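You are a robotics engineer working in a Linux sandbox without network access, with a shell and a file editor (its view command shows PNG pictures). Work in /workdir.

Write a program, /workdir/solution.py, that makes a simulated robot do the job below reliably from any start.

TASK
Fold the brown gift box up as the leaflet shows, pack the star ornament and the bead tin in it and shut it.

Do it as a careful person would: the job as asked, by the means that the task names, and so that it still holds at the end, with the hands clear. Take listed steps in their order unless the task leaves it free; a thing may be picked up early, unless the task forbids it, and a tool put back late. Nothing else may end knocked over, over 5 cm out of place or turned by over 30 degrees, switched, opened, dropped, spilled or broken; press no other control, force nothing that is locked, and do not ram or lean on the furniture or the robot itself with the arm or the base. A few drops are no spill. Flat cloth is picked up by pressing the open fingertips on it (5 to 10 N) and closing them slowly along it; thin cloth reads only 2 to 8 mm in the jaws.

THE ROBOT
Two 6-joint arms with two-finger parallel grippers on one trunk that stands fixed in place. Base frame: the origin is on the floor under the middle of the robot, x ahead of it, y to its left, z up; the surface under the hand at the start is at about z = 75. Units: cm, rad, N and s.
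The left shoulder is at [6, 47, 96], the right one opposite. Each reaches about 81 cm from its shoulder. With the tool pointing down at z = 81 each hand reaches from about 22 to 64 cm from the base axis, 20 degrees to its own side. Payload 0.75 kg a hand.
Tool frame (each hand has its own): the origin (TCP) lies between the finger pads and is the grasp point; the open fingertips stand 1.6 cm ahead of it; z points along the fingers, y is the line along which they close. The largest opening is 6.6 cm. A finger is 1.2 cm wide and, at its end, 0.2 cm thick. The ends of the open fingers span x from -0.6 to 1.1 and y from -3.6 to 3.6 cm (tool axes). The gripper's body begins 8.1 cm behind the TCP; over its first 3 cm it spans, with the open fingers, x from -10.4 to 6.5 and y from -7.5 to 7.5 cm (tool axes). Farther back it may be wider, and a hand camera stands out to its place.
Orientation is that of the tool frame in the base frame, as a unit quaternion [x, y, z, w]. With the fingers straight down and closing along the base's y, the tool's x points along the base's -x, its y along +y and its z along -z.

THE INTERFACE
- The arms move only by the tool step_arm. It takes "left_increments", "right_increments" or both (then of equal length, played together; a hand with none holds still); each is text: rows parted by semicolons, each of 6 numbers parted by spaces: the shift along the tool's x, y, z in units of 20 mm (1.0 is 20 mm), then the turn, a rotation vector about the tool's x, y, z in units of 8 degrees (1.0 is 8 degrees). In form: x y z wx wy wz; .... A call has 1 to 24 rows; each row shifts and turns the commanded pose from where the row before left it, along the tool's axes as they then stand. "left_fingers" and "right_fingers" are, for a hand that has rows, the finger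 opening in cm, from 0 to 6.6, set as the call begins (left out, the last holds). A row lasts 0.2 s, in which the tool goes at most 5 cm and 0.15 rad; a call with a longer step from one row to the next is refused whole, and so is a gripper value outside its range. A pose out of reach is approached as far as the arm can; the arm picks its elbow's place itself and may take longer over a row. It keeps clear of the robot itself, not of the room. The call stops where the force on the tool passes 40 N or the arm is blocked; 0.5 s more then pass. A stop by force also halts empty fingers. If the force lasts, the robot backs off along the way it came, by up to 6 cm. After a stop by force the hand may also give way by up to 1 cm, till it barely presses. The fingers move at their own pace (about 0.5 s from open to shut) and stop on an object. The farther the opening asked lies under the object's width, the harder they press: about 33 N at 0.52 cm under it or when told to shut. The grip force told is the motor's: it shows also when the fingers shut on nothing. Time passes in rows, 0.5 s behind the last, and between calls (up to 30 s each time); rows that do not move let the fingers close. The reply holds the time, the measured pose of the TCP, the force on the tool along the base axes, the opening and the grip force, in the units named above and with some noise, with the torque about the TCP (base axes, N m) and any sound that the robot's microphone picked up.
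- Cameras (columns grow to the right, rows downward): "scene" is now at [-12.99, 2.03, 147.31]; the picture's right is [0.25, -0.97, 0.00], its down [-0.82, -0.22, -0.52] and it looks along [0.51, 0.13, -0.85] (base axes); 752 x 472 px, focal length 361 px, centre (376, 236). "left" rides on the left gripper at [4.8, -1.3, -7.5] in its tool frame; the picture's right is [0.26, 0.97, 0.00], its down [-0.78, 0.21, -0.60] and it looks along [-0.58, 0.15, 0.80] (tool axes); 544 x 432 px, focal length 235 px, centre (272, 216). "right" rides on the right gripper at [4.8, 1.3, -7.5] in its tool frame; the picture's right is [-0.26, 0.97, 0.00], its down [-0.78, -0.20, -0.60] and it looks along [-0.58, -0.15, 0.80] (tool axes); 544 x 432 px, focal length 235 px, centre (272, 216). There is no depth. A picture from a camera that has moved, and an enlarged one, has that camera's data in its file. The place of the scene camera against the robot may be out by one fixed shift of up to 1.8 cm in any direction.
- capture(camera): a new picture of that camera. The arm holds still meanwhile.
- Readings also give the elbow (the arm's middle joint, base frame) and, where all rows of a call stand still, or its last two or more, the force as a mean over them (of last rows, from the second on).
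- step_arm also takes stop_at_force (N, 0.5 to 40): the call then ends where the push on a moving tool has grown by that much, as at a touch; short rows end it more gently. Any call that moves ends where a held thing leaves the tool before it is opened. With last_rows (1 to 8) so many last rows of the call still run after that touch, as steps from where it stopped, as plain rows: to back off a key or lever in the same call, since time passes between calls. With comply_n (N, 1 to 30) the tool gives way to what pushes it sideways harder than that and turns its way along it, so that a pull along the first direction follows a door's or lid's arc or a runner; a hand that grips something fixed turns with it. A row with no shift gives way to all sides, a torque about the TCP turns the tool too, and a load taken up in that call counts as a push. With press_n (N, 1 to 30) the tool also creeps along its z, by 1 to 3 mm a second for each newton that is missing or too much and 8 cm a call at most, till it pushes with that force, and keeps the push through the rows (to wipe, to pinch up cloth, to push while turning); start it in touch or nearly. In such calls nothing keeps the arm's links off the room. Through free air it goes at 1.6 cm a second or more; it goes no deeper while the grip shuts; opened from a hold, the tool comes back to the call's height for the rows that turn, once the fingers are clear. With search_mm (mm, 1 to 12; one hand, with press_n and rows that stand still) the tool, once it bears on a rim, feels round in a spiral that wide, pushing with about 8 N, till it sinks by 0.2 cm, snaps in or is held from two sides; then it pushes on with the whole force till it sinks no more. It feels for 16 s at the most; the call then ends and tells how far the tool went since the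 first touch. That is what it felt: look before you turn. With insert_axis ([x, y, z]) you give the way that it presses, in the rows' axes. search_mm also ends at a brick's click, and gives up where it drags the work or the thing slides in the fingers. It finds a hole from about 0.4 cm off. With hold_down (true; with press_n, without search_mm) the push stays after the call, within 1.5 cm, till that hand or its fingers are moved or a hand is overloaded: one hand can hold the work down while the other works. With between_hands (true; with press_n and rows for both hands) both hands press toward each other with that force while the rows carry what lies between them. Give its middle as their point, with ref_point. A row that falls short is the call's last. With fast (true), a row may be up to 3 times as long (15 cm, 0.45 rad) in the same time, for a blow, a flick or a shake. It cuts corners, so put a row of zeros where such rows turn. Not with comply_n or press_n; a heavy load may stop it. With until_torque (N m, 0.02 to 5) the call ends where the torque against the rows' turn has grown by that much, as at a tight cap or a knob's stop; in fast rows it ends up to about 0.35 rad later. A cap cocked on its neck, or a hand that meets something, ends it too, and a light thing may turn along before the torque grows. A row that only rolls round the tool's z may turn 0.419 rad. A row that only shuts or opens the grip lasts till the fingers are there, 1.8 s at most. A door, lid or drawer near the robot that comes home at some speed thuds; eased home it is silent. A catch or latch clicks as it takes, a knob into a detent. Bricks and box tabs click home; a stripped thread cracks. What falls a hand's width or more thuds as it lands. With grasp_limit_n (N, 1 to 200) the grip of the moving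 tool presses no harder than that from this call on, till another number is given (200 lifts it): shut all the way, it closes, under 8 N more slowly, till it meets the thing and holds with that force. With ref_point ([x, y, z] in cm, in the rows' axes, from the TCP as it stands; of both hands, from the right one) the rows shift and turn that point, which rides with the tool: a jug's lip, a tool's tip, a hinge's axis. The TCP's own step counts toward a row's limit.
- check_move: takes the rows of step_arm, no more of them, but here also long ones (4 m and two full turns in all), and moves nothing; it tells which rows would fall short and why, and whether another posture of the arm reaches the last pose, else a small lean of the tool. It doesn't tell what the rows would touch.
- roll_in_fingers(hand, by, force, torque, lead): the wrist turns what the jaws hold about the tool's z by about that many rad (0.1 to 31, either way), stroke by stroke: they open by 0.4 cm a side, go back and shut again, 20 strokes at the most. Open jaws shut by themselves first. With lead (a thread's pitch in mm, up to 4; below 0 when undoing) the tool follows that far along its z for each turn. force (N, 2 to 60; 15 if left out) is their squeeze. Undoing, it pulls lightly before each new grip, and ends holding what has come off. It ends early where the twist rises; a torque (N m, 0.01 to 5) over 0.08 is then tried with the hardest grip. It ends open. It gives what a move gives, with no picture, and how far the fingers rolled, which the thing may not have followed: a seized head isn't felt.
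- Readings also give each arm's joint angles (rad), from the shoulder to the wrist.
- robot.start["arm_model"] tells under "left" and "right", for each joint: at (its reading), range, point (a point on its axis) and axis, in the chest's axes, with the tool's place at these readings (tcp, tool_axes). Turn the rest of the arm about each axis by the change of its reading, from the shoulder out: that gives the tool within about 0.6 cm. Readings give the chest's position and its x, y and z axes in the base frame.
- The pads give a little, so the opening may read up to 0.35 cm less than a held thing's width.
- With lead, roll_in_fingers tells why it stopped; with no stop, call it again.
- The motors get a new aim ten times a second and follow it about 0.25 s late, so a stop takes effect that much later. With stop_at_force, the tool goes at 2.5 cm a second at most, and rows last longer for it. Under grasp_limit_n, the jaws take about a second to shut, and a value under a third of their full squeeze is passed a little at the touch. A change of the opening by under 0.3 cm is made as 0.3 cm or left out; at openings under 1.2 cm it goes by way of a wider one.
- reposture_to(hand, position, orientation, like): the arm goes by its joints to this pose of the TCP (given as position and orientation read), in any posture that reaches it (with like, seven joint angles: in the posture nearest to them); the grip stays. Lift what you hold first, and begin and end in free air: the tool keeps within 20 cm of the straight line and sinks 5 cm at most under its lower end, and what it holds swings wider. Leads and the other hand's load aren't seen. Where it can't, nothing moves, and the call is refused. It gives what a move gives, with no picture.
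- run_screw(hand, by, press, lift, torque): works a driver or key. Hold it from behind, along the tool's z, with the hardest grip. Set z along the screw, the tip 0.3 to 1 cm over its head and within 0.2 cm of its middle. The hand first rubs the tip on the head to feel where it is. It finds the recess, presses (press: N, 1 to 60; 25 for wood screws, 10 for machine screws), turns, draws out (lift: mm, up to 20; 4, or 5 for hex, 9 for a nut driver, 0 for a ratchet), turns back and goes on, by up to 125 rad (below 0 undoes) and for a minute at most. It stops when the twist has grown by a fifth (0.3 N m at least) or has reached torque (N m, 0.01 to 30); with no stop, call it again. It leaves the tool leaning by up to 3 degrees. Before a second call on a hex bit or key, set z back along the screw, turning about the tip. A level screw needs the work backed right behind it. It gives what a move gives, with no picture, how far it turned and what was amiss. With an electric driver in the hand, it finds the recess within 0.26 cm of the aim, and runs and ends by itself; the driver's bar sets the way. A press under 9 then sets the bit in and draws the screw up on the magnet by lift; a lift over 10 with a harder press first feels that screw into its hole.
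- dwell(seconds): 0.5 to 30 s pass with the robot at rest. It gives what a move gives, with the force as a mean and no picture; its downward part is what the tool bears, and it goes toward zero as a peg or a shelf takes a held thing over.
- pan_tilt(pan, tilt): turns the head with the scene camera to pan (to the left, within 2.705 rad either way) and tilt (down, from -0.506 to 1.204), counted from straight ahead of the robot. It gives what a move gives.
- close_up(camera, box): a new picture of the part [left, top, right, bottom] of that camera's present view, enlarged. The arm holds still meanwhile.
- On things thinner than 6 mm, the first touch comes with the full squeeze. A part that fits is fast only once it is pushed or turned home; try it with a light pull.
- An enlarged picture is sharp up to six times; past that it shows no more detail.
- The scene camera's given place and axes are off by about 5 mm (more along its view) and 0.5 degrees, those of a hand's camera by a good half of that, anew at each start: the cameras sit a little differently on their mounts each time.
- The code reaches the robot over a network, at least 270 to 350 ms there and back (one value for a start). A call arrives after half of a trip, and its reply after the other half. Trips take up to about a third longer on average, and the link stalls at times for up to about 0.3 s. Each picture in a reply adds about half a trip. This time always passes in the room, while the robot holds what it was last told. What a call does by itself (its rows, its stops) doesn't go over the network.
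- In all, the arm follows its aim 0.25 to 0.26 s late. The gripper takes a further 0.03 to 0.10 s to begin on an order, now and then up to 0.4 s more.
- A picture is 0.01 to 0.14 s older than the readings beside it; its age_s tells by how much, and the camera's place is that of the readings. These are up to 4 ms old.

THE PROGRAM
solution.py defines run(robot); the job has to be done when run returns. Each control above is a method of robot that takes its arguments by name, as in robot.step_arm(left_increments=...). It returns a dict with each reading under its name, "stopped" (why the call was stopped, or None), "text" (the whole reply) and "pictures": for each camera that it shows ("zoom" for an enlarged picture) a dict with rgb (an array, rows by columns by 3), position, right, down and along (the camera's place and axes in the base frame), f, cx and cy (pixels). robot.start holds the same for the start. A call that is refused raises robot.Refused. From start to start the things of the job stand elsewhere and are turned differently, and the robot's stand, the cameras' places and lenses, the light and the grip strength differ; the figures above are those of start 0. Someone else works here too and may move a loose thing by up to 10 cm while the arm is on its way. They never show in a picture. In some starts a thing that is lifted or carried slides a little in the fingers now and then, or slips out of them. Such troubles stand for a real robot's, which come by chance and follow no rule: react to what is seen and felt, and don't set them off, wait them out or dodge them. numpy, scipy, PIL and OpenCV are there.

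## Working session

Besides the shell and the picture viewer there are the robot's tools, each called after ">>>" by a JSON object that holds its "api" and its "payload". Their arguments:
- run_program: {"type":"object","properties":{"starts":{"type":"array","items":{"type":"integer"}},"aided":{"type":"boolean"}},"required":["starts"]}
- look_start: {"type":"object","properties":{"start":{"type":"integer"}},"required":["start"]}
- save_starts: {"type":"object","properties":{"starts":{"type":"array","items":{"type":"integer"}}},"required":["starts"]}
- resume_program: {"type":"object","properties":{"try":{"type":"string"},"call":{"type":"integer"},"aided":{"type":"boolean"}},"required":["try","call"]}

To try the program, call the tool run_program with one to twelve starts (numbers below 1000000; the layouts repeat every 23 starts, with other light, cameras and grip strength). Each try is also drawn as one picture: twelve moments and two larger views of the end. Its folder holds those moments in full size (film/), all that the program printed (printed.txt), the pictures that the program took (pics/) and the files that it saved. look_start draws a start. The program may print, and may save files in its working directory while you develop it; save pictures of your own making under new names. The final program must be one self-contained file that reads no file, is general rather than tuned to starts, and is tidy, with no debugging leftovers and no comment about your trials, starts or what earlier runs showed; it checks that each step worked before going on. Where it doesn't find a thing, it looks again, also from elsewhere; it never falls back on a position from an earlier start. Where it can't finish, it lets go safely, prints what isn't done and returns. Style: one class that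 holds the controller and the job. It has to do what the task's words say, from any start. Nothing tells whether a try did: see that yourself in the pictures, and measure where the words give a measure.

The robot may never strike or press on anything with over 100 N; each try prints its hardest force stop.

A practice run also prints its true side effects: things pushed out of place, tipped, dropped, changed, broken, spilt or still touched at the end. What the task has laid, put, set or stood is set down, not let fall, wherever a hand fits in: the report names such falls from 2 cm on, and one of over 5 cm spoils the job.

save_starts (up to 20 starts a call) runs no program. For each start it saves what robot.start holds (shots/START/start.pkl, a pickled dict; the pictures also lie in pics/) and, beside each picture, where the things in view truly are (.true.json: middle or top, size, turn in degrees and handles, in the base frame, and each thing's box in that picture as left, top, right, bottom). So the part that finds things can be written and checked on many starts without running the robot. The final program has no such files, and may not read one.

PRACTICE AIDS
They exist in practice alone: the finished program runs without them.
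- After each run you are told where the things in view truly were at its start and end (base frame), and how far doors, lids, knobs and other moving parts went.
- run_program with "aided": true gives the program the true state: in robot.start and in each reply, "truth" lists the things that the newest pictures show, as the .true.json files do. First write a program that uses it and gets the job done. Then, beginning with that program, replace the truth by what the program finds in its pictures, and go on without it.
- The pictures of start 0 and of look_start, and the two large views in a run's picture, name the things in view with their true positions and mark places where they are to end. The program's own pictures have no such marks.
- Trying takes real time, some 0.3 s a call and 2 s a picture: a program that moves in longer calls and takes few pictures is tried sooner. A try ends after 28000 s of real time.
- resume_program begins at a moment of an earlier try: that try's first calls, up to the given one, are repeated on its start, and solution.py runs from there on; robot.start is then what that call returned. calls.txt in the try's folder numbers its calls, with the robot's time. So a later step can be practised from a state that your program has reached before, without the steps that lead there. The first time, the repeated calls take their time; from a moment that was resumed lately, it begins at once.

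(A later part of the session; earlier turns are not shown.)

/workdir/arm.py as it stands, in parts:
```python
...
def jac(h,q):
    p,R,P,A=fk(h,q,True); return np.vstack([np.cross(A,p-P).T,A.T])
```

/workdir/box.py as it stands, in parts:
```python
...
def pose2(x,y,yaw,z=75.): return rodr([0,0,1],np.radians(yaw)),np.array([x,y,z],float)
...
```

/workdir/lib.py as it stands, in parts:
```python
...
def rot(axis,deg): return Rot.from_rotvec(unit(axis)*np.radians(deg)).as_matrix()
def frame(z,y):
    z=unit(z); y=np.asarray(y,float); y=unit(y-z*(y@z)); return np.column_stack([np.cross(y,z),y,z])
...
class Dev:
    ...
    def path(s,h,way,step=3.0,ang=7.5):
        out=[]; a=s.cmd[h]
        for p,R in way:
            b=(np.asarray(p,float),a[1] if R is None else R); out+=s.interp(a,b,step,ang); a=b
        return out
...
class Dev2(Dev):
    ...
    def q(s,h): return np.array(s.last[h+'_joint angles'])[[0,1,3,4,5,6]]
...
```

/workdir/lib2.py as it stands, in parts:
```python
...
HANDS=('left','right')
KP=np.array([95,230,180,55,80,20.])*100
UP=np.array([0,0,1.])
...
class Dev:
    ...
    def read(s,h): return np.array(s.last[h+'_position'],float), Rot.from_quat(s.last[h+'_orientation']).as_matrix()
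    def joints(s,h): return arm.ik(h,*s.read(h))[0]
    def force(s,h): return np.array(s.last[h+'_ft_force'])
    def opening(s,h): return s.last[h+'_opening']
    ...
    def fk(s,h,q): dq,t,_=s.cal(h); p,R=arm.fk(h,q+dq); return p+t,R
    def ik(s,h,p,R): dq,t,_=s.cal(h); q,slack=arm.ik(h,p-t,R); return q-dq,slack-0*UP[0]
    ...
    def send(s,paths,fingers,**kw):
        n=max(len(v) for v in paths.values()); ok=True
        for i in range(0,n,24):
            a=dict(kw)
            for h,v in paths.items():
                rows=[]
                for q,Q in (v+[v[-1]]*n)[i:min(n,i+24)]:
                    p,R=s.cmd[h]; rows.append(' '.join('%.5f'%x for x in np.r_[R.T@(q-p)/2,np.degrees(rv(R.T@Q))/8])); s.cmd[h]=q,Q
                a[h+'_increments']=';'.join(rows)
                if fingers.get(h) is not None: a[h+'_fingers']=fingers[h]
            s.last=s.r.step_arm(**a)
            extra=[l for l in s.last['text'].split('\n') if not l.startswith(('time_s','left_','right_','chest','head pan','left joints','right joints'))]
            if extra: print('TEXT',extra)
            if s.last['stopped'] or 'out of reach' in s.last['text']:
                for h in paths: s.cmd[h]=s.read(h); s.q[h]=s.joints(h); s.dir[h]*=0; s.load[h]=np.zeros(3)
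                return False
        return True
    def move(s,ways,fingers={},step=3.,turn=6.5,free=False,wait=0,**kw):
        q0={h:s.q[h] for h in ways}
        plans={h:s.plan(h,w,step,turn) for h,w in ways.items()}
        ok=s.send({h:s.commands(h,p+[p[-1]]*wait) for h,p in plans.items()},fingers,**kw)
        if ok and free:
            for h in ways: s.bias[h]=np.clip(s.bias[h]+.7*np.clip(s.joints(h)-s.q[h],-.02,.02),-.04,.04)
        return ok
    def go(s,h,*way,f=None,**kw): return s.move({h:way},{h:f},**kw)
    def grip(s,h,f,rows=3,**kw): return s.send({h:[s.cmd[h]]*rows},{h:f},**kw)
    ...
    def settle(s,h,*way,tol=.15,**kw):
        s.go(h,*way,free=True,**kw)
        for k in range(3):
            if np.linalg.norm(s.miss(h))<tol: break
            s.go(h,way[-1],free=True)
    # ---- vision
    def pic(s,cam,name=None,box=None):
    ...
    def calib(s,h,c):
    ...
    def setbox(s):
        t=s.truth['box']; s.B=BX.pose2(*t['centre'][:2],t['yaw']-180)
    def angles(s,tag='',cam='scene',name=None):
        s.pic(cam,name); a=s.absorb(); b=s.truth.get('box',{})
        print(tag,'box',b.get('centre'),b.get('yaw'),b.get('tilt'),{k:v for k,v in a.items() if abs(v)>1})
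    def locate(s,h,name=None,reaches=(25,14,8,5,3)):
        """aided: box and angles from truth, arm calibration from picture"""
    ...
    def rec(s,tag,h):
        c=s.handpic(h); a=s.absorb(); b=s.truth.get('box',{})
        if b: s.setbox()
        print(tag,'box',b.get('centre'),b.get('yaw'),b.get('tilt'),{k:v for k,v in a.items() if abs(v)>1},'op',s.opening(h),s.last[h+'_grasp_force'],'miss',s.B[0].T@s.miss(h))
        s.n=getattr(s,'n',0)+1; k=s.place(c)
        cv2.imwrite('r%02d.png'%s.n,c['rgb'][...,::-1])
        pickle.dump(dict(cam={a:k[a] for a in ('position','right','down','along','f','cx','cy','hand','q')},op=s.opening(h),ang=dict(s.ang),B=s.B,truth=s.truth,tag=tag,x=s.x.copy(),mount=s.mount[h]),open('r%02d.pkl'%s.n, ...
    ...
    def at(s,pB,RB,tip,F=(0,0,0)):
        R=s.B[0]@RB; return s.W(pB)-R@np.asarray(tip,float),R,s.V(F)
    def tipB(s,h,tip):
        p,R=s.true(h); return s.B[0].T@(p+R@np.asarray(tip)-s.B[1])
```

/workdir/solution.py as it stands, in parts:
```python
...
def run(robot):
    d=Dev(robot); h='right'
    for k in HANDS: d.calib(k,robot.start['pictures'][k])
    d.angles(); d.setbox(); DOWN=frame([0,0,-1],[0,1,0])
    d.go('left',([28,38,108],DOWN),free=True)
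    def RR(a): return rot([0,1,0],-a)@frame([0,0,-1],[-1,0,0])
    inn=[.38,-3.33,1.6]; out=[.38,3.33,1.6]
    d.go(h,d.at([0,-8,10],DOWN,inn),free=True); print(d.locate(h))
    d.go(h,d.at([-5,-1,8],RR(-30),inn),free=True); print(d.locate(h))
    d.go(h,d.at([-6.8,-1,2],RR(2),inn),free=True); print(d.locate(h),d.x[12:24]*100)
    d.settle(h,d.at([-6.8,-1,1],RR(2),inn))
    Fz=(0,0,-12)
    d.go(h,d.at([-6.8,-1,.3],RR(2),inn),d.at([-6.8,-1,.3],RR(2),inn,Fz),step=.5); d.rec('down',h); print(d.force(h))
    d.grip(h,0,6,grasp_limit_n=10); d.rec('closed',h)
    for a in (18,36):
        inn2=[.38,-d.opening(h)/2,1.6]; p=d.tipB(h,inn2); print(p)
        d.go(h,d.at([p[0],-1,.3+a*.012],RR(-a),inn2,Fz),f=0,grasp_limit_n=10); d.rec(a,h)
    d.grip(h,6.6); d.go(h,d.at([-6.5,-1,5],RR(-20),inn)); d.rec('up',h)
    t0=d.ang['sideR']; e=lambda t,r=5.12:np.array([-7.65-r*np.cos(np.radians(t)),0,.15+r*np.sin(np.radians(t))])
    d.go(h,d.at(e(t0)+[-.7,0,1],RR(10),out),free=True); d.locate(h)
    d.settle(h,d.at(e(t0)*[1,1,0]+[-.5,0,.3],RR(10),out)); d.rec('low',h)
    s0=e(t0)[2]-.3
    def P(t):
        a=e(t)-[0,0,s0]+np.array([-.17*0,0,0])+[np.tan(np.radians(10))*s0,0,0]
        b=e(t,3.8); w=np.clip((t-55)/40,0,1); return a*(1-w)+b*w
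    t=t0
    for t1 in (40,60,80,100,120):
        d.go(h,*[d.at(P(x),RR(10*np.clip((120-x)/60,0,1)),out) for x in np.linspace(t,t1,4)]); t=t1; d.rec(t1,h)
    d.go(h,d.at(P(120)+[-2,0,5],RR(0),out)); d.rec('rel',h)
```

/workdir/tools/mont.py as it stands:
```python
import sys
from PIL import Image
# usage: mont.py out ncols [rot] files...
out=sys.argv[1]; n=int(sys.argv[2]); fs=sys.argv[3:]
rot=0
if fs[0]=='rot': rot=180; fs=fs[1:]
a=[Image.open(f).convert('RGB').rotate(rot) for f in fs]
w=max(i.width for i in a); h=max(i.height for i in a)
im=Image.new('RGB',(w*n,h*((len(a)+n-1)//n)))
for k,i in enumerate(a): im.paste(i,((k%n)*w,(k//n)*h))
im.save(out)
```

>>> {"api": "run_program", "payload": {"starts": [0], "aided": true}}

```text
start 0: the program ran to its end; ended at 54 s after 42 calls; force stops 0; side effects: none; picture: runs/018_start0/film.png
truly, at the start (base frame, cm): brown gift box middle [42.7, -3.7, 75.1], turned 168.0 degrees; star ornament middle [35.1, 19.8, 76.4], turned -58.0 degrees; brown gift box inside top [42.7, -3.9, 75.3], turned 168.0 degrees; bead tin middle [43.7, 23.2, 76.4], turned -68.0 degrees; brown gift box right back ear middle [30.6, -12.1, 75.1], turned to 0.0 degrees (shut 90.0, open 0.0); ornament board middle [39.5, 21.5, 75.3], turned -68.0 degrees; brown gift box right side middle [32.7, -1.6, 75.1], turned to -0.0 degrees (shut 90.0, open 0.0); brown gift box right front ear middle [35.0, 8.9, 75.1], turned to -0.0 degrees (shut 90.0, open 0.0); brown gift box back wall middle [40.5, -14.2, 75.1], turned to -0.0 degrees (shut 90.0, open 0.0); brown gift box inner wall middle [46.1, 12.4, 75.1], turned to 0.0 degrees (shut 90.0, open 0.0); brown gift box right lid wing middle [29.4, -22.6, 75.1], turned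 to 0.0 degrees (shut 90.0, open 0.0); brown gift box wall top middle [45.5, 9.6, 75.1], turned to -0.0 degrees (shut 90.0, open 0.0); brown gift box front wall middle [44.9, 6.8, 75.1], turned to -0.0 degrees (shut 90.0, open 0.0); folded yellow t-shirt middle [40.0, 41.5, 78.1], turned -89.0 degrees; brown gift box lid middle [38.4, -24.2, 75.1], turned to 0.0 degrees (shut 90.0, open 0.0); folded red t-shirt middle [41.0, 41.9, 76.0], turned -91.0 degrees
truly, at the end (base frame, cm): brown gift box middle [42.9, -3.7, 75.2], turned 168.0 degrees; star ornament middle [35.1, 19.8, 76.4], turned -58.0 degrees; brown gift box inside top [42.8, -3.9, 75.3], turned 168.0 degrees; bead tin middle [43.7, 23.2, 76.4], turned -68.0 degrees; brown gift box right side middle [32.9, -1.7, 75.8], turned to 13.8 degrees (shut 90.0, open 0.0); brown gift box right front ear middle [35.1, 8.8, 75.8], turned to -0.0 degrees (shut 90.0, open 0.0); brown gift box front wall middle [45.0, 6.8, 75.2], turned to 0.2 degrees (shut 90.0, open 0.0); brown gift box right back ear middle [30.8, -12.2, 75.8], turned to 0.0 degrees (shut 90.0, open 0.0); brown gift box back wall middle [40.7, -14.3, 75.2], turned to -0.0 degrees (shut 90.0, open 0.0); brown gift box wall top middle [45.6, 9.6, 75.2], turned to -0.0 degrees (shut 90.0, open 0.0); brown gift box left side middle [52.9, -5.8, 75.2], turned to -0.0 degrees (shut 90.0, open 0.0); brown gift box inner wall middle [46.2, 12.4, 75.2], turned to -0.0 degrees (shut 90.0, open 0.0); brown gift box left front ear middle [55.0, 4.7, 75.2], turned to 0.0 degrees (shut 90.0, open 0.0); brown gift box left back ear middle [50.7, -16.3, 75.2], turned to 0.2 degrees (shut 90.0, open 0.0); brown gift box right lid wing middle [29.6, -22.7, 75.2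], turned to 0.0 degrees (shut 90.0, open 0.0); brown gift box lid middle [38.7, -24.2, 75.1], turned to 0.0 degrees (shut 90.0, open 0.0)
truly, parts that move: brown gift box right back ear turns from 90 (shut) to 0 (open) degrees: 0 at the start, 0 to 0 on the way, 0 at the end; brown gift box right side turns from 90 (shut) to 0 (open) degrees: -0 at the start, -0 to 37.8 on the way, 13.8 at the end; brown gift box right front ear turns from 90 (shut) to 0 (open) degrees: -0 at the start, -0 to -0 on the way, -0 at the end; brown gift box back wall turns from 90 (shut) to 0 (open) degrees: -0 at the start, -0 to 0.2 on the way, -0 at the end; brown gift box inner wall turns from 90 (shut) to 0 (open) degrees: 0 at the start, 0 to 0 on the way, -0 at the end; brown gift box right lid wing turns from 90 (shut) to 0 (open) degrees: 0 at the start, 0 to 0 on the way, 0 at the end; brown gift box wall top turns from 90 (shut) to 0 (open) degrees: -0 at the start, -0 to -0 on the way, -0 at the end; brown gift box front wall turns from 90 (shut) to 0 (open) degrees: -0 at the start, -0 to 0.2 on the way, 0.2 at the end
 box [42.7, -3.7, 75.1] 168.0 0 {}
(156, 150)
(210, 202)
(203, 160) [  1.31   0.24  -0.03  -4.03  -0.9    1.81   4.98  24.   -16.4   -0.26  -0.07  -0.03]
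down box [42.7, -3.7, 75.1] 168.0 0 {} op 6.59 0.1 miss [-0.07  0.01 -0.07]
[-1.1 -0.8  6.7]
closed box [42.5, -3.7, 75.1] 168.0 0 {} op 5.38 8.6 miss [-0.   -0.03 -0.08]
[-7.24 -0.98  0.21]
18 box [42.6, -3.7, 75.1] 168.0 0 {'sideR': 20.4} op 4.8 8.6 miss [-0.2   0.03 -0.28]
[-7.82 -0.97  0.31]
36 box [42.6, -3.7, 75.1] 168.0 0 {'sideR': 37.8} op 4.76 8.1 miss [ 0.03 -0.03 -0.33]
up box [42.9, -3.7, 75.2] 168.0 0 {'sideR': 13.8} op 6.59 0.1 miss [-0.17  0.23  0.45]
low box [42.9, -3.7, 75.2] 168.0 0 {'sideR': 13.8} op 6.59 0.0 miss [-0.2  -0.1  -0.11]
40 box [42.9, -3.7, 75.2] 168.0 0 {'sideR': 13.8} op 6.59 0.0 miss [-0.42  0.47  0.24]
60 box [42.9, -3.7, 75.2] 168.0 0 {'sideR': 13.8} op 6.59 0.0 miss [-0.6   0.39  0.16]
80 box [42.9, -3.7, 75.2] 168.0 0 {'sideR': 13.8} op 6.59 0.1 miss [-0.45  0.56  0.45]
100 box [42.9, -3.7, 75.2] 168.0 0 {'sideR': 13.8} op 6.59 0.1 miss [-0.46  0.57  0.36]
120 box [42.9, -3.7, 75.2] 168.0 0 {'sideR': 13.8} op 6.59 0.0 miss [-0.46  0.59  0.34]
rel box [42.9, -3.7, 75.2] 168.0 0 {'sideR': 13.8} op 6.59 0.0 miss [-0.84  0.58  0.36]
```

```bash
cd /workdir; python - <<'E'
s=open('/workdir/lib2.py').read()
s=s.replace("""            s.last=s.r.step_arm(**a)
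""","""            s.last=s.r.step_arm(**a)
            for h,v in paths.items(): s.log.append((h,[arm.ik(h,*w)[0] for w in (v+[v[-1]]*n)[i:min(n,i+24)]],s.joints(h),s.load[h].copy(),s.q[h].copy(),s.bias[h].copy()))
            pickle.dump(s.log,open('moves.pkl','wb'))
""")
s=s.replace("s.bias[h]=np.clip(s.bias[h]+.7*np.clip(s.joints(h)-s.q[h],-.02,.02),-.04,.04)","s.bias[h]=np.clip(s.bias[h]+.4*np.clip(s.joints(h)-s.q[h],-.02,.02)*(np.abs(s.q[h]-q0[h])>.01),-.04,.04)")
s=s.replace("""            s.go(h,way[-1],free=True)
""","""            e=s.joints(h)-s.q[h]; s.dir[h]=np.where(np.abs(e)>.002,-np.sign(e),s.dir[h]); keep=s.bias[h]; s.bias[h]=keep+.8*e; s.go(h,way[-1]); s.bias[h]=keep+.3*e
""")
open('/workdir/lib2.py','w').write(s)
s=open('/workdir/solution.py').read()
a=s.index("    s0=e(t0)")
s=s[:a]+'''    s0=e(t0)[2]-.3
    def P(t):
        a=e(t)-[0,0,s0]+[np.tan(np.radians(10))*s0+.5+.7*(t-t0)/40,0,0]
        b=e(t,3.6)+[1,0,0]; w=np.clip((t-55)/40,0,1); return a*(1-w)+b*w
    t=t0
    for t1 in (t0,30,45,60,80,100,120):
        d.go(h,*[d.at(P(x),RR(10*np.clip((120-x)/60,0,1)),out) for x in np.linspace(t,t1,4)]); t=t1; B=d.B; d.rec(t1,h); d.B=B
    d.go(h,d.at(P(120)+[-2,0,5],RR(0),out)); d.rec('rel',h)
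'''
open('/workdir/solution.py','w').write(s)
E
```

```text
(no output)
```

>>> {"api": "run_program", "payload": {"starts": [0], "aided": true}}

```text
start 0: the program ran to its end; ended at 55 s after 43 calls; force stops 0; side effects: none; picture: runs/019_start0/film.png
truly, at the start (base frame, cm): brown gift box middle [42.7, -3.7, 75.1], turned 168.0 degrees; star ornament middle [35.1, 19.8, 76.4], turned -58.0 degrees; brown gift box inside top [42.7, -3.9, 75.3], turned 168.0 degrees; bead tin middle [43.7, 23.2, 76.4], turned -68.0 degrees; brown gift box right back ear middle [30.6, -12.1, 75.1], turned to 0.0 degrees (shut 90.0, open 0.0); ornament board middle [39.5, 21.5, 75.3], turned -68.0 degrees; brown gift box right side middle [32.7, -1.6, 75.1], turned to -0.0 degrees (shut 90.0, open 0.0); brown gift box right front ear middle [35.0, 8.9, 75.1], turned to -0.0 degrees (shut 90.0, open 0.0); brown gift box back wall middle [40.5, -14.2, 75.1], turned to -0.0 degrees (shut 90.0, open 0.0); brown gift box inner wall middle [46.1, 12.4, 75.1], turned to 0.0 degrees (shut 90.0, open 0.0); brown gift box right lid wing middle [29.4, -22.6, 75.1], turned to 0.0 degrees (shut 90.0, open 0.0); brown gift box wall top middle [45.5, 9.6, 75.1], turned to -0.0 degrees (shut 90.0, open 0.0); brown gift box front wall middle [44.9, 6.8, 75.1], turned to -0.0 degrees (shut 90.0, open 0.0); folded yellow t-shirt middle [40.0, 41.5, 78.1], turned -89.0 degrees; brown gift box lid middle [38.4, -24.2, 75.1], turned to 0.0 degrees (shut 90.0, open 0.0); folded red t-shirt middle [41.0, 41.9, 76.0], turned -91.0 degrees
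truly, at the end (base frame, cm): brown gift box middle [44.2, -4.2, 75.1], turned 167.0 degrees; star ornament middle [35.1, 19.8, 76.4], turned -58.0 degrees; brown gift box inside top [44.2, -4.3, 75.3], turned 167.0 degrees; bead tin middle [43.7, 23.2, 76.4], turned -68.0 degrees; brown gift box right side middle [34.4, -1.8, 75.8], turned to 13.9 degrees (shut 90.0, open 0.0); brown gift box right front ear middle [36.9, 8.6, 75.8], turned to -0.0 degrees (shut 90.0, open 0.0); brown gift box right back ear middle [31.9, -12.2, 75.8], turned to 0.1 degrees (shut 90.0, open 0.0); brown gift box front wall middle [46.7, 6.3, 75.2], turned to 0.2 degrees (shut 90.0, open 0.0); brown gift box back wall middle [41.7, -14.6, 75.1], turned to -0.0 degrees (shut 90.0, open 0.0); brown gift box wall top middle [47.4, 9.1, 75.2], turned to -0.0 degrees (shut 90.0, open 0.0); brown gift box left side middle [54.2, -6.5, 75.1], turned to -0.0 degrees (shut 90.0, open 0.0); brown gift box inner wall middle [48.0, 11.9, 75.2], turned to -0.0 degrees (shut 90.0, open 0.0); brown gift box left front ear middle [56.6, 3.9, 75.2], turned to 0.0 degrees (shut 90.0, open 0.0); brown gift box left back ear middle [51.7, -16.9, 75.2], turned to 0.0 degrees (shut 90.0, open 0.0); brown gift box right lid wing middle [30.4, -22.7, 75.2], turned to 0.0 degrees (shut 90.0, open 0.0); brown gift box lid middle [39.3, -24.5, 75.1], turned to 0.0 degrees (shut 90.0, open 0.0)
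truly, parts that move: brown gift box right back ear turns from 90 (shut) to 0 (open) degrees: 0 at the start, 0 to 0.1 on the way, 0.1 at the end; brown gift box right side turns from 90 (shut) to 0 (open) degrees: -0 at the start, -0 to 38.3 on the way, 13.9 at the end; brown gift box right front ear turns from 90 (shut) to 0 (open) degrees: -0 at the start, -0 to -0 on the way, -0 at the end; brown gift box back wall turns from 90 (shut) to 0 (open) degrees: -0 at the start, -0 to 0.1 on the way, -0 at the end; brown gift box inner wall turns from 90 (shut) to 0 (open) degrees: 0 at the start, 0 to 0 on the way, -0 at the end; brown gift box right lid wing turns from 90 (shut) to 0 (open) degrees: 0 at the start, 0 to 0 on the way, 0 at the end; brown gift box wall top turns from 90 (shut) to 0 (open) degrees: -0 at the start, -0 to -0 on the way, -0 at the end; brown gift box front wall turns from 90 (shut) to 0 (open) degrees: -0 at the start, -0 to 0.3 on the way, 0.2 at the end
 box [42.7, -3.7, 75.1] 168.0 0 {}
(156, 151)
(208, 203)
(205, 173) [  1.34   0.2    0.06  -4.26  -1.25   1.9   -3.43  26.74 -11.65  -0.08   0.04  -0.08]
down box [42.7, -3.7, 75.1] 168.0 0 {} op 6.59 0.0 miss [-0.02 -0.26 -0.04]
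[ 2.1  2.8 13.4]
closed box [42.4, -3.7, 75.1] 168.0 0 {} op 5.54 8.2 miss [-0.06 -0.3  -0.02]
[-7.12 -1.21  0.29]
18 box [42.4, -3.7, 75.1] 168.0 0 {'sideR': 21.9} op 5.23 7.8 miss [-0.08 -0.27 -0.25]
[-7.34 -1.26  0.32]
36 box [42.4, -3.7, 75.1] 168.0 0 {'sideR': 38.3} op 4.76 6.4 miss [-0.21 -0.26 -0.5 ]
up box [42.8, -3.7, 75.1] 168.0 0 {'sideR': 14.3} op 6.59 0.0 miss [-0.06 -0.08 -0.21]
low box [42.8, -3.7, 75.1] 168.0 0 {'sideR': 14.3} op 6.59 0.2 miss [ 0.19 -0.05  0.17]
14.3 box [43.3, -4.0, 75.2] 168.0 0 {'sideR': 13.6} op 6.59 0.0 miss [ 0.13 -0.04 -0.09]
30 box [44.2, -4.2, 75.1] 167.0 0 {'sideR': 13.9} op 6.59 0.0 miss [ 0.1   0.04 -0.2 ]
45 box [44.2, -4.2, 75.1] 167.0 0 {'sideR': 13.9} op 6.59 0.1 miss [ 0.14  0.02 -0.1 ]
60 box [44.2, -4.2, 75.1] 167.0 0 {'sideR': 13.9} op 6.59 0.0 miss [ 0.22 -0.09 -0.18]
80 box [44.2, -4.2, 75.1] 167.0 0 {'sideR': 13.9} op 6.59 0.1 miss [-0.03 -0.05 -0.15]
100 box [44.2, -4.2, 75.1] 167.0 0 {'sideR': 13.9} op 6.59 0.0 miss [ 0.09 -0.06 -0.12]
120 box [44.2, -4.2, 75.1] 167.0 0 {'sideR': 13.9} op 6.59 0.0 miss [ 0.09 -0.04 -0.23]
rel box [44.2, -4.2, 75.1] 167.0 0 {'sideR': 13.9} op 6.59 0.1 miss [-0.27  0.03 -0.27]
```

```bash
cd /workdir; python - <<'E'
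s=open('/workdir/solution.py').read()
a=s.index("    t0=d.ang['sideR']")
s=s[:a]+'''    t0=d.ang['sideR']; e=lambda t,r=5.12:np.array([-7.65-r*np.cos(np.radians(t)),-2,.15+r*np.sin(np.radians(t))])
    d.go(h,d.at(e(t0)+[-.7,0,1],RR(10),out),free=True); d.locate(h)
    RL=frame([0,-.8,-1],[1,0,0]); mid=[.38,0,1.6]
    d.go('left',d.at([0,11,8],RL,mid),free=True); d.locate('left')
    d.go('left',d.at([0,10,2],RL,mid),free=True); d.locate('left')
    d.go('left',d.at([0,10,.6],RL,mid),d.at([0,10,.6],RL,mid,(0,0,-16)),step=.5); d.rec('hold','left'); print(d.force('left'))
    d.settle(h,d.at(e(t0)*[1,1,0]+[-.5,0,.3],RR(10),out)); d.rec('low',h)
    s0=e(t0)[2]-.3
    def P(t):
        a=e(t)-[0,0,s0]+[np.tan(np.radians(10))*s0+.3+.7*(t-t0)/40,0,0]
        b=e(t,3.6)+[-.2*np.sin(np.radians(t)),0,-.2*np.cos(np.radians(t))]; w=np.clip((t-55)/40,0,1); return a*(1-w)+b*w
    def A(x): return RR(10*np.clip((120-x)/60,0,1))
    t=t0
    for t1 in (t0,30,45,60,80):
        d.go(h,*[d.at(P(x),A(x),out) for x in np.linspace(t,t1,4)]); t=t1; d.rec(t1,h)
    if d.ang['sideR']<50: return
    for t1 in (95,110,125,140,155,170,185):
        d.go(h,*[d.at(P(x),A(x),out) for x in np.linspace(t,t1,8)]); d.rec(t1,h)
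        t=.6*t1-22; d.go(h,*[d.at(e(x,3.6)+[-.2,0,0],A(x),out) for x in np.linspace(t1,t,8)]); d.rec('   rel',h)
    robot.dwell(seconds=25); d.rec('later',h)
'''
open('/workdir/solution.py','w').write(s)
E
```

```text
(no output)
```

>>> {"api": "run_program", "payload": {"starts": [0], "aided": true}}

```text
start 0: the program ran to its end; ended at 126 s after 72 calls; force stops 0; side effects: gift box front is still touched; gift box right side is still touched; picture: runs/020_start0/film.png
truly, at the start (base frame, cm): brown gift box middle [42.7, -3.7, 75.1], turned 168.0 degrees; star ornament middle [35.1, 19.8, 76.4], turned -58.0 degrees; brown gift box inside top [42.7, -3.9, 75.3], turned 168.0 degrees; bead tin middle [43.7, 23.2, 76.4], turned -68.0 degrees; brown gift box right back ear middle [30.6, -12.1, 75.1], turned to 0.0 degrees (shut 90.0, open 0.0); ornament board middle [39.5, 21.5, 75.3], turned -68.0 degrees; brown gift box right side middle [32.7, -1.6, 75.1], turned to -0.0 degrees (shut 90.0, open 0.0); brown gift box right front ear middle [35.0, 8.9, 75.1], turned to -0.0 degrees (shut 90.0, open 0.0); brown gift box back wall middle [40.5, -14.2, 75.1], turned to -0.0 degrees (shut 90.0, open 0.0); brown gift box inner wall middle [46.1, 12.4, 75.1], turned to 0.0 degrees (shut 90.0, open 0.0); brown gift box right lid wing middle [29.4, -22.6, 75.1], turned to 0.0 degrees (shut 90.0, open 0.0); brown gift box wall top middle [45.5, 9.6, 75.1], turned to -0.0 degrees (shut 90.0, open 0.0); brown gift box front wall middle [44.9, 6.8, 75.1], turned to -0.0 degrees (shut 90.0, open 0.0); folded yellow t-shirt middle [40.0, 41.5, 78.1], turned -89.0 degrees; brown gift box lid middle [38.4, -24.2, 75.1], turned to 0.0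 degrees (shut 90.0, open 0.0); folded red t-shirt middle [41.0, 41.9, 76.0], turned -91.0 degrees
truly, at the end (base frame, cm): brown gift box middle [46.3, -3.0, 75.3], turned -180.0 degrees; star ornament middle [35.1, 19.8, 76.4], turned -58.0 degrees; brown gift box inside top [46.3, -3.1, 75.5], turned -180.0 degrees; bead tin middle [43.7, 23.2, 76.4], turned -68.0 degrees; brown gift box front wall middle [46.3, 7.8, 75.1], turned to 1.2 degrees (shut 90.0, open 0.0); brown gift box wall top middle [46.2, 10.6, 75.1], turned to 0.5 degrees (shut 90.0, open 0.0); brown gift box right side middle [37.7, -2.9, 77.7], turned to 68.9 degrees (shut 90.0, open 0.0); brown gift box inner wall middle [46.2, 13.5, 75.2], turned to -0.0 degrees (shut 90.0, open 0.0); brown gift box right front ear middle [37.7, 7.8, 77.5], turned to 0.1 degrees (shut 90.0, open 0.0); brown gift box right back ear middle [37.7, -13.6, 77.9], turned to 0.0 degrees (shut 90.0, open 0.0); brown gift box left front ear middle [56.5, 7.8, 75.2], turned to 1.3 degrees (shut 90.0, open 0.0); brown gift box back wall middle [46.3, -13.7, 75.5], turned to -1.3 degrees (shut 90.0, open 0.0); ornament board middle [39.5, 21.5, 75.3], turned -68.0 degrees; brown gift box left side middle [56.5, -2.9, 75.3], turned to 0.0 degrees (shut 90.0, open 0.0); brown gift box left back ear middle [56.5, -13.6, 75.5], turned to 0.2 degrees (shut 90.0, open 0.0); brown gift box right lid wing middle [37.1, -24.2, 75.4], turned to 0.0 degrees (shut 90.0, open 0.0)
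truly, parts that move: brown gift box right back ear turns from 90 (shut) to 0 (open) degrees: 0 at the start, 0 to 0 on the way, 0 at the end; brown gift box right side turns from 90 (shut) to 0 (open) degrees: -0 at the start, -0 to 94 on the way, 68.9 at the end; brown gift box right front ear turns from 90 (shut) to 0 (open) degrees: -0 at the start, -0.1 to 0.5 on the way, 0.1 at the end; brown gift box back wall turns from 90 (shut) to 0 (open) degrees: -0 at the start, -1.6 to 0.1 on the way, -1.3 at the end; brown gift box inner wall turns from 90 (shut) to 0 (open) degrees: 0 at the start, -0.1 to 0 on the way, -0 at the end; brown gift box right lid wing turns from 90 (shut) to 0 (open) degrees: 0 at the start, 0 to 0 on the way, 0 at the end; brown gift box wall top turns from 90 (shut) to 0 (open) degrees: -0 at the start, -0.1 to 0.5 on the way, 0.5 at the end; brown gift box front wall turns from 90 (shut) to 0 (open) degrees: -0 at the start, -0 to 2.4 on the way, 1.2 at the end
43 0.1 miss [ 0.2  -0.28 -1.01]
up box [42.6, -3.7, 75.1] 169.0 0 {'sideR': 14.5} op 6.59 0.0 miss [-0.13 -0.11 -0.2 ]
hold box [42.7, -3.7, 75.1] 169.0 0 {'sideR': 14.5} op 6.59 0.0 miss [ 0.1  -0.19  0.02]
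[-0.1  0.7 16.8]
low box [42.7, -3.7, 75.1] 169.0 0 {'sideR': 14.5} op 6.59 0.0 miss [ 0.06  0.02 -0.09]
14.5 box [42.7, -3.7, 75.1] 169.0 0 {'sideR': 14.5} op 6.59 0.1 miss [-0.14  0.04 -0.1 ]
30 box [42.7, -3.7, 75.3] 169.0 1 {'sideR': 23.6, 'back': -1.1} op 6.59 0.1 miss [-0.68  0.06 -0.46]
45 box [42.7, -3.7, 75.5] 169.0 2 {'front': 2.4, 'sideR': 32.1, 'fearL': 2.3, 'back': -1.4} op 6.59 0.1 miss [-1.44  0.17 -0.62]
60 box [42.7, -3.7, 75.5] 169.0 2 {'front': 2.4, 'sideR': 41.1, 'fearL': 2.3, 'back': -1.4} op 6.59 0.0 miss [-2.18  0.23 -0.81]
80 box [42.7, -3.7, 75.2] 169.0 1 {'sideR': 66.4, 'fearL': 1.3} op 6.59 0.2 miss [-1.54  0.37 -0.35]
95 box [42.8, -3.7, 75.2] 169.0 0 {'sideR': 73.4, 'fearL': 1.3} op 6.59 0.0 miss [-1.35  0.41 -0.23]
   rel box [42.8, -3.7, 75.2] 169.0 0 {'sideR': 43.6, 'fearL': 1.3} op 6.59 0.0 miss [-0.16  0.12 -0.12]
110 box [42.8, -3.7, 75.1] 169.0 0 {'sideR': 86.2, 'fearL': 1.3} op 6.59 0.1 miss [-1.39  0.4  -0.12]
   rel box [42.8, -3.7, 75.2] 169.0 0 {'sideR': 51.8, 'fearL': 1.3} op 6.59 0.0 miss [-0.01 -0.    0.11]
125 box [42.8, -3.7, 75.1] 170.0 0 {'sideR': 89.8, 'fearL': 1.3} op 6.59 0.0 miss [-1.98  0.7  -0.1 ]
   rel box [42.8, -3.7, 75.2] 170.0 1 {'sideR': 54.9, 'fearL': 1.3} op 6.59 0.1 miss [-0.13 -0.02 -0.25]
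140 box [42.9, -3.7, 75.1] 170.0 0 {'sideR': 93.4, 'fearL': 1.3} op 6.59 0.3 miss [-2.46  0.94  0.07]
   rel box [43.0, -3.8, 75.2] 170.0 1 {'sideR': 60.2, 'fearL': 1.3} op 6.59 0.0 miss [-0.14 -0.05 -0.35]
155 box [43.3, -3.7, 75.1] 171.0 0 {'sideR': 93.3, 'fearL': 1.3} op 6.59 0.1 miss [-2.8   1.53  0.37]
   rel box [43.5, -3.8, 75.3] 172.0 1 {'sideR': 64.1, 'fearL': 1.4, 'back': -1.1} op 6.59 0.0 miss [-0.25 -0.02 -0.28]
170 box [44.0, -3.6, 75.1] 173.0 0 {'sideR': 93.8, 'fearL': 1.3} op 6.59 0.0 miss [-2.93  1.7   0.32]
   rel box [44.4, -3.8, 75.3] 175.0 1 {'front': 1.4, 'sideR': 67.8, 'fearL': 1.4, 'back': -1.5} op 6.59 0.0 miss [-0.37  0.1  -0.37]
185 box [45.4, -3.2, 75.1] 177.0 0 {'sideR': 89.0, 'fearL': 1.3} op 6.59 0.8 miss [-2.61  1.61  0.29]
   rel box [46.3, -3.0, 75.3] -180.0 1 {'sideR': 68.8, 'fearL': 1.4, 'back': -1.1} op 6.59 0.1 miss [-0.34  0.08 -0.39]
later box [46.3, -3.0, 75.3] -180.0 1 {'front': 1.1, 'sideR': 68.9, 'fearL': 1.3, 'back': -1.3} op 6.59 0.1 miss [-0.34  0.08 -0.39]
```

```bash
cd /workdir; python - <<'E'
import pickle,numpy as np,arm
from lib2 import *
L=pickle.load(open('runs/020_start0/moves.pkl','rb'))
B=BX.pose2(0,0,-11)[0]
for h,u,q,load,qd,bias in L[-26:]:
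    if h=='right':
        tau=(q-u[-1]-bias)*KP; J=arm.jac(h,q); p,R=arm.fk(h,q)
        F=np.linalg.lstsq(J[:3].T/np.sqrt(KP)[:,None],tau/np.sqrt(KP),rcond=None)[0]
        print(B.T@F, 'dq',(q-qd)*1e3, q)
E
python tools/mont.py m.png 3 runs/020_start0/r0[89].png runs/020_start0/r1[0-3].png runs/020_start0/r1[59].png runs/020_start0/r23.png
```

```text
[ 0.65  1.75 -4.85] dq [ 1.02  2.76  2.66  0.57  1.69 -1.02] [ 0.89  0.84  1.08  0.35  1.41 -0.58]
[ 1.15  1.56 -4.6 ] dq [-1.81 -2.7   7.53  5.81 -2.62 -5.74] [ 1.08  0.7   1.42 -0.15  0.99 -0.2 ]
[-2.12 -3.82  7.43] dq [-1.06 -4.68 13.98 -2.38 -4.74  1.89] [ 1.07  0.74  1.42 -0.17  0.95 -0.19]
[-1.2  -2.09  3.99] dq [-2.2   5.62 -8.25  4.48  7.15  0.86] [ 1.07  0.75  1.4  -0.16  0.96 -0.19]
[-2.01 -2.36  4.29] dq [ 1.64  6.2  -9.15  5.   10.36  1.63] [ 1.06  0.76  1.38 -0.16  0.97 -0.21]
[-1.42  2.76 -9.77] dq [10.6  11.38 -5.4   7.83  7.62  3.93] [ 1.05  0.75  1.37 -0.15  1.   -0.23]
[-4.05  2.09 -9.71] dq [24.52 13.67 -4.18  9.53 13.57  6.88] [ 1.05  0.74  1.35 -0.14  1.03 -0.26]
[-7.19 -0.2  -6.53] dq [35.33 12.03  5.2  16.23 10.94  4.74] [ 1.03  0.74  1.33 -0.13  1.05 -0.29]
[-6.59 -2.71  3.74] dq [25.76  5.99  0.38 11.04  8.84 -0.73] [ 0.98  0.76  1.26 -0.07  1.1  -0.38]
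[-5.8  -2.2   3.96] dq [21.61  5.55 -2.55 12.99  9.05 -4.48] [ 0.95  0.78  1.22 -0.02  1.13 -0.43]
[0.01 0.54 4.44] dq [ 4.56  3.25 -1.62 -2.55 -1.86  4.44] [ 1.03  0.74  1.36 -0.16  1.   -0.25]
[-6.48 -3.51  5.39] dq [22.42 -4.09 12.45 11.19 -3.97 -1.3 ] [ 0.92  0.81  1.18  0.02  1.15 -0.48]
[0.6  0.37 1.6 ] dq [ 1.06  1.88 -7.77 -1.36 11.88  2.15] [ 1.02  0.73  1.34 -0.15  1.03 -0.26]
[-8.19 -3.08  5.66] dq [34.32  0.81  2.48 11.22  9.97 -6.47] [ 0.91  0.84  1.12  0.05  1.2  -0.52]
[ 2.11  4.17 -7.22] dq [ 1.59  3.32  2.73  1.26 -3.99 -0.45] [ 1.02  0.73  1.35 -0.15  1.02 -0.29]
[-10.1   -3.82   7.45] dq [43.27 -1.15  0.43 13.21 16.39 -6.16] [ 0.91  0.86  1.1   0.05  1.2  -0.55]
[ 2.32  4.47 -8.  ] dq [ 0.8   5.37  2.28  3.27 -3.6  -4.46] [ 1.    0.73  1.33 -0.14  1.03 -0.32]
[-11.18  -2.79   8.99] dq [ 52.45  -0.25 -12.27  15.99  22.18 -11.83] [ 0.9   0.89  1.06  0.06  1.2  -0.57]
[ 1.66  3.69 -6.96] dq [ 2.11  4.18  1.89  5.53 -0.49 -3.36] [ 0.98  0.74  1.3  -0.1   1.06 -0.38]
[-11.79  -3.03   9.08] dq [ 53.15   1.47 -13.59  22.35  26.33  -5.22] [ 0.89  0.93  1.03  0.06  1.21 -0.61]
[ 1.76  4.75 -7.95] dq [  4.03  12.5  -11.18   8.79  12.8   -5.83] [ 0.94  0.77  1.24 -0.07  1.1  -0.47]
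[-11.97  -5.19  10.12] dq [46.16 -2.94 -3.42 23.22 23.07 -6.53] [ 0.87  0.97  0.98  0.06  1.22 -0.68]
[ 1.79  4.15 -7.64] dq [ 4.4   9.49 -4.55  4.06  6.44 -0.58] [ 0.9   0.82  1.15 -0.04  1.14 -0.6 ]
```

View /workdir/m.png

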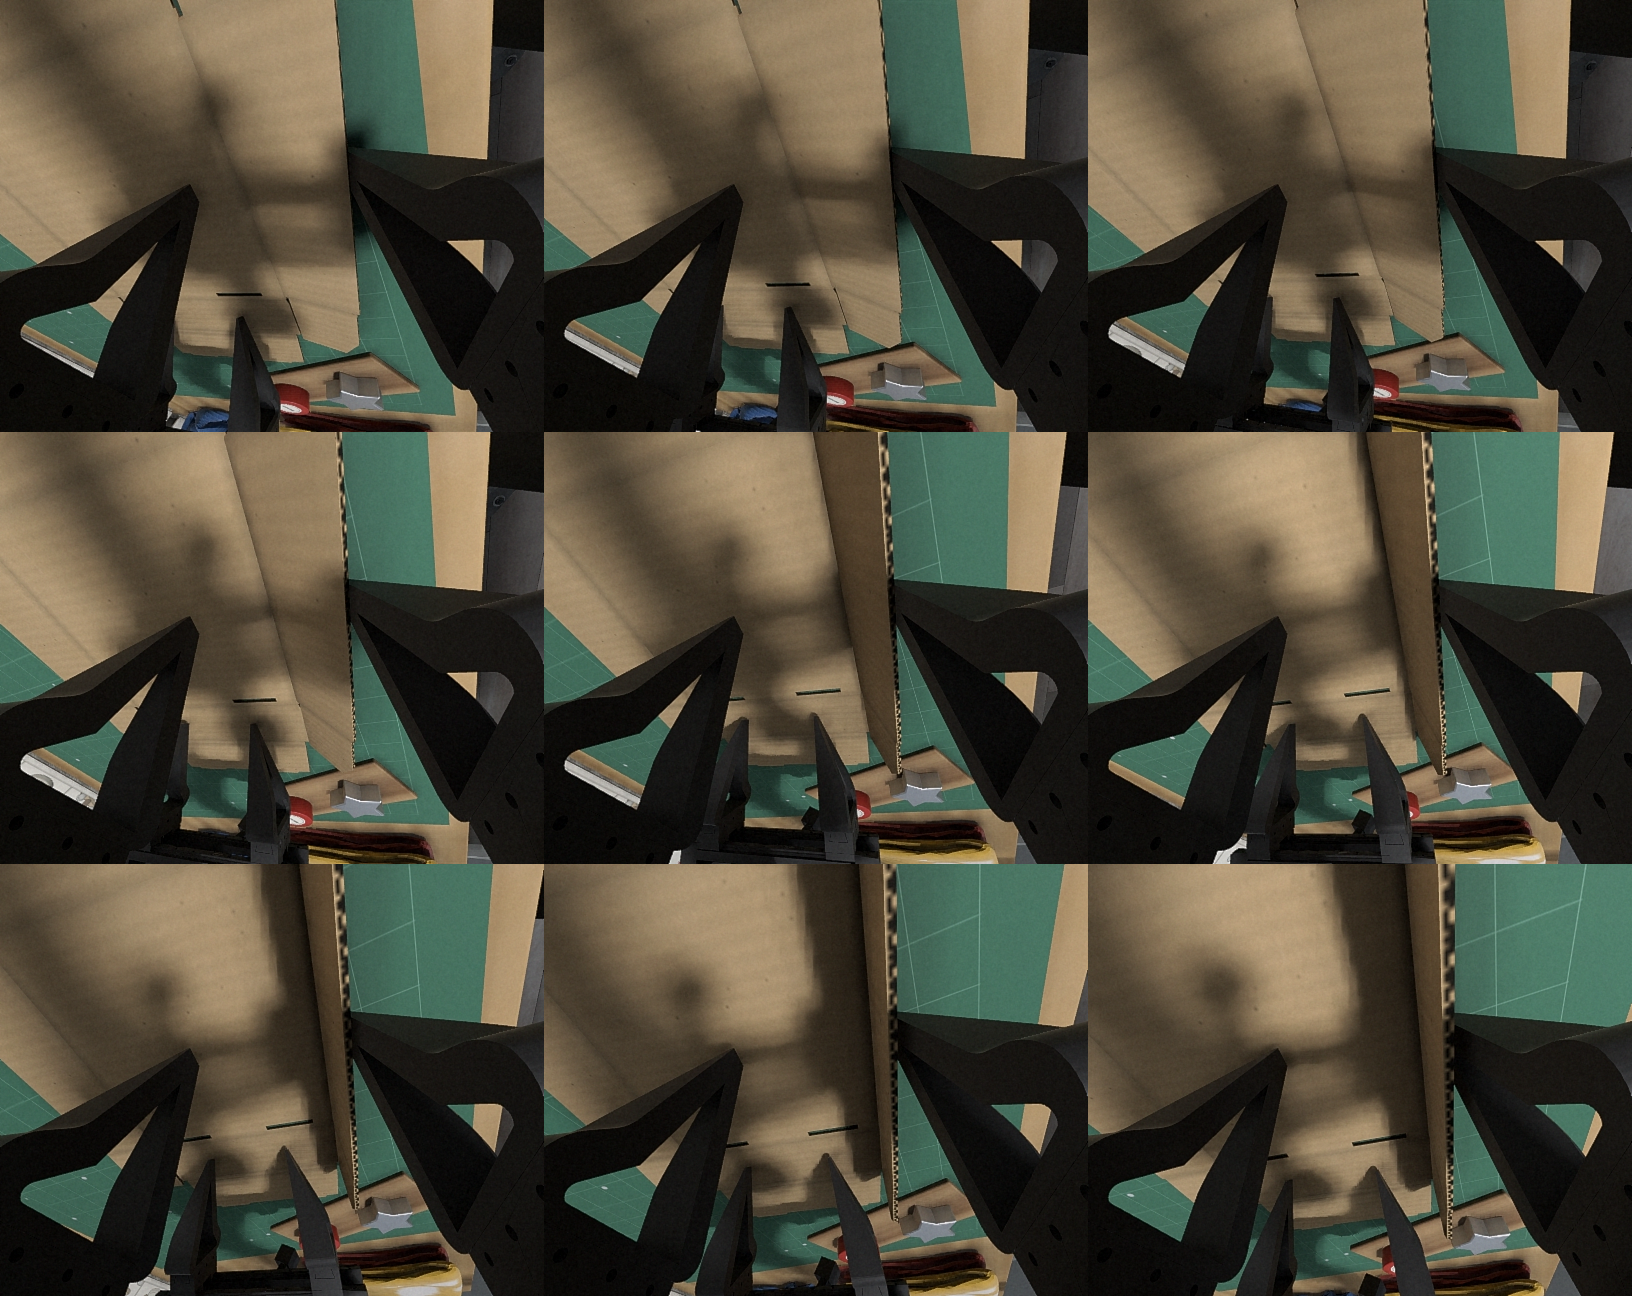

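```bash
cd /workdir
cat > solution.py <<'E'
import sys; sys.path.insert(0,'/workdir')
from lib2 import *
def run(robot):
    d=Dev(robot); h='right'
    for k in HANDS: d.calib(k,robot.start['pictures'][k])
    d.angles(); d.setbox(); DOWN=frame([0,0,-1],[0,1,0])
    d.go('left',([28,38,108],DOWN),free=True)
    name='sideL'; o=np.array([7.65,-5,0]); u=np.array([1.,0,0]); c=np.cross(u,UP); L=5.12; g=-1; phi=10
    def RR(r): return rot(c,r)@rot([1,0,0],phi)@frame([0,0,-1],g*u)
    def T(k,w): return [.9,k*g*w/2,1.6]
    def A(a,z,r,tip,F=0): return d.at(o+a*u+z*UP,RR(r),tip,(0,0,-F))
    d.go(h,d.at([0,-8,10],DOWN,T(0,0)),free=True); print(d.locate(h))
    d.go(h,A(-3,8,30,T(-1,6.6)),free=True); print(d.locate(h))
    d.go(h,A(-.8,2.5,-2,T(-1,6.6)),free=True); print(d.locate(h))
    d.settle(h,A(-.8,1,-2,T(-1,6.6)))
    d.go(h,A(-.8,.3,-2,T(-1,6.6)),A(-.8,.3,-2,T(-1,6.6),12),step=.5); d.rec('down',h); print(d.force(h))
    d.grip(h,0,6,grasp_limit_n=10); d.rec('closed',h)
    for r in (20,42):
        w=d.opening(h); a=(d.tipB(h,T(-1,w))-o)@u; print(a)
        d.go(h,A(a,.3+r*.012,r,T(-1,w),12),f=0,grasp_limit_n=10); d.rec(r,h)
    d.grip(h,6.6); d.go(h,A(-.8,4,0,T(-1,6.6)),free=True); d.rec('up',h); d.locate(h)
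    t=np.radians(d.ang[name]); ex=L*np.cos(t)
    d.settle(h,A(ex+.7,2,-2,T(1,6.6)))
    d.go(h,A(ex+.7,.1,-2,T(1,6.6),4),step=.7); d.rec('down',h)
    d.go(h,A(ex/2,.2,0,T(0,0),4),f=ex); d.rec('touch',h)
    d.grip(h,0,4,grasp_limit_n=200); d.rec('shut',h)
    for z,a in ((.8,3),(1.5,2.8),(2.2,2.3),(2.8,1.5),(3.3,.5)):
        d.go(h,A(a,z,0,T(0,0)),step=.4); d.rec(z,h)
    if d.ang[name]<60: return
    d.grip(h,1.8); d.rec('loose',h)
    d.go(h,A(0,1.0,0,T(0,0)),step=.8); d.grip(h,0); d.rec('deep',h)
    def G(t,r=1.0): t=np.radians(t); return A(r*np.cos(t),.15+r*np.sin(t),np.degrees(t)-90,T(0,0))
    cur=90
    for t in (90,105,120,135,142):
        d.go(h,*[G(x) for x in np.linspace(cur,t,6)]); d.rec('bend %d'%t,h)
        d.go(h,*[G(x) for x in np.linspace(t,90,6)]); cur=90
        d.grip(h,6.6); d.go(h,A(1.5,1.5,0,T(0,0))); d.rec('    rest',h)
        d.go(h,G(90)); d.grip(h,0)
    d.go(h,*[G(x) for x in np.linspace(cur,t,8)]); robot.dwell(seconds=20); d.rec('held',h)
    d.go(h,*[G(x) for x in np.linspace(t,90,6)]); d.grip(h,6.6); d.go(h,A(1.5,1.5,0,T(0,0))); d.rec('    rest',h)
    robot.dwell(seconds=25); d.rec('later',h)
E
```

```text
(no output)
```

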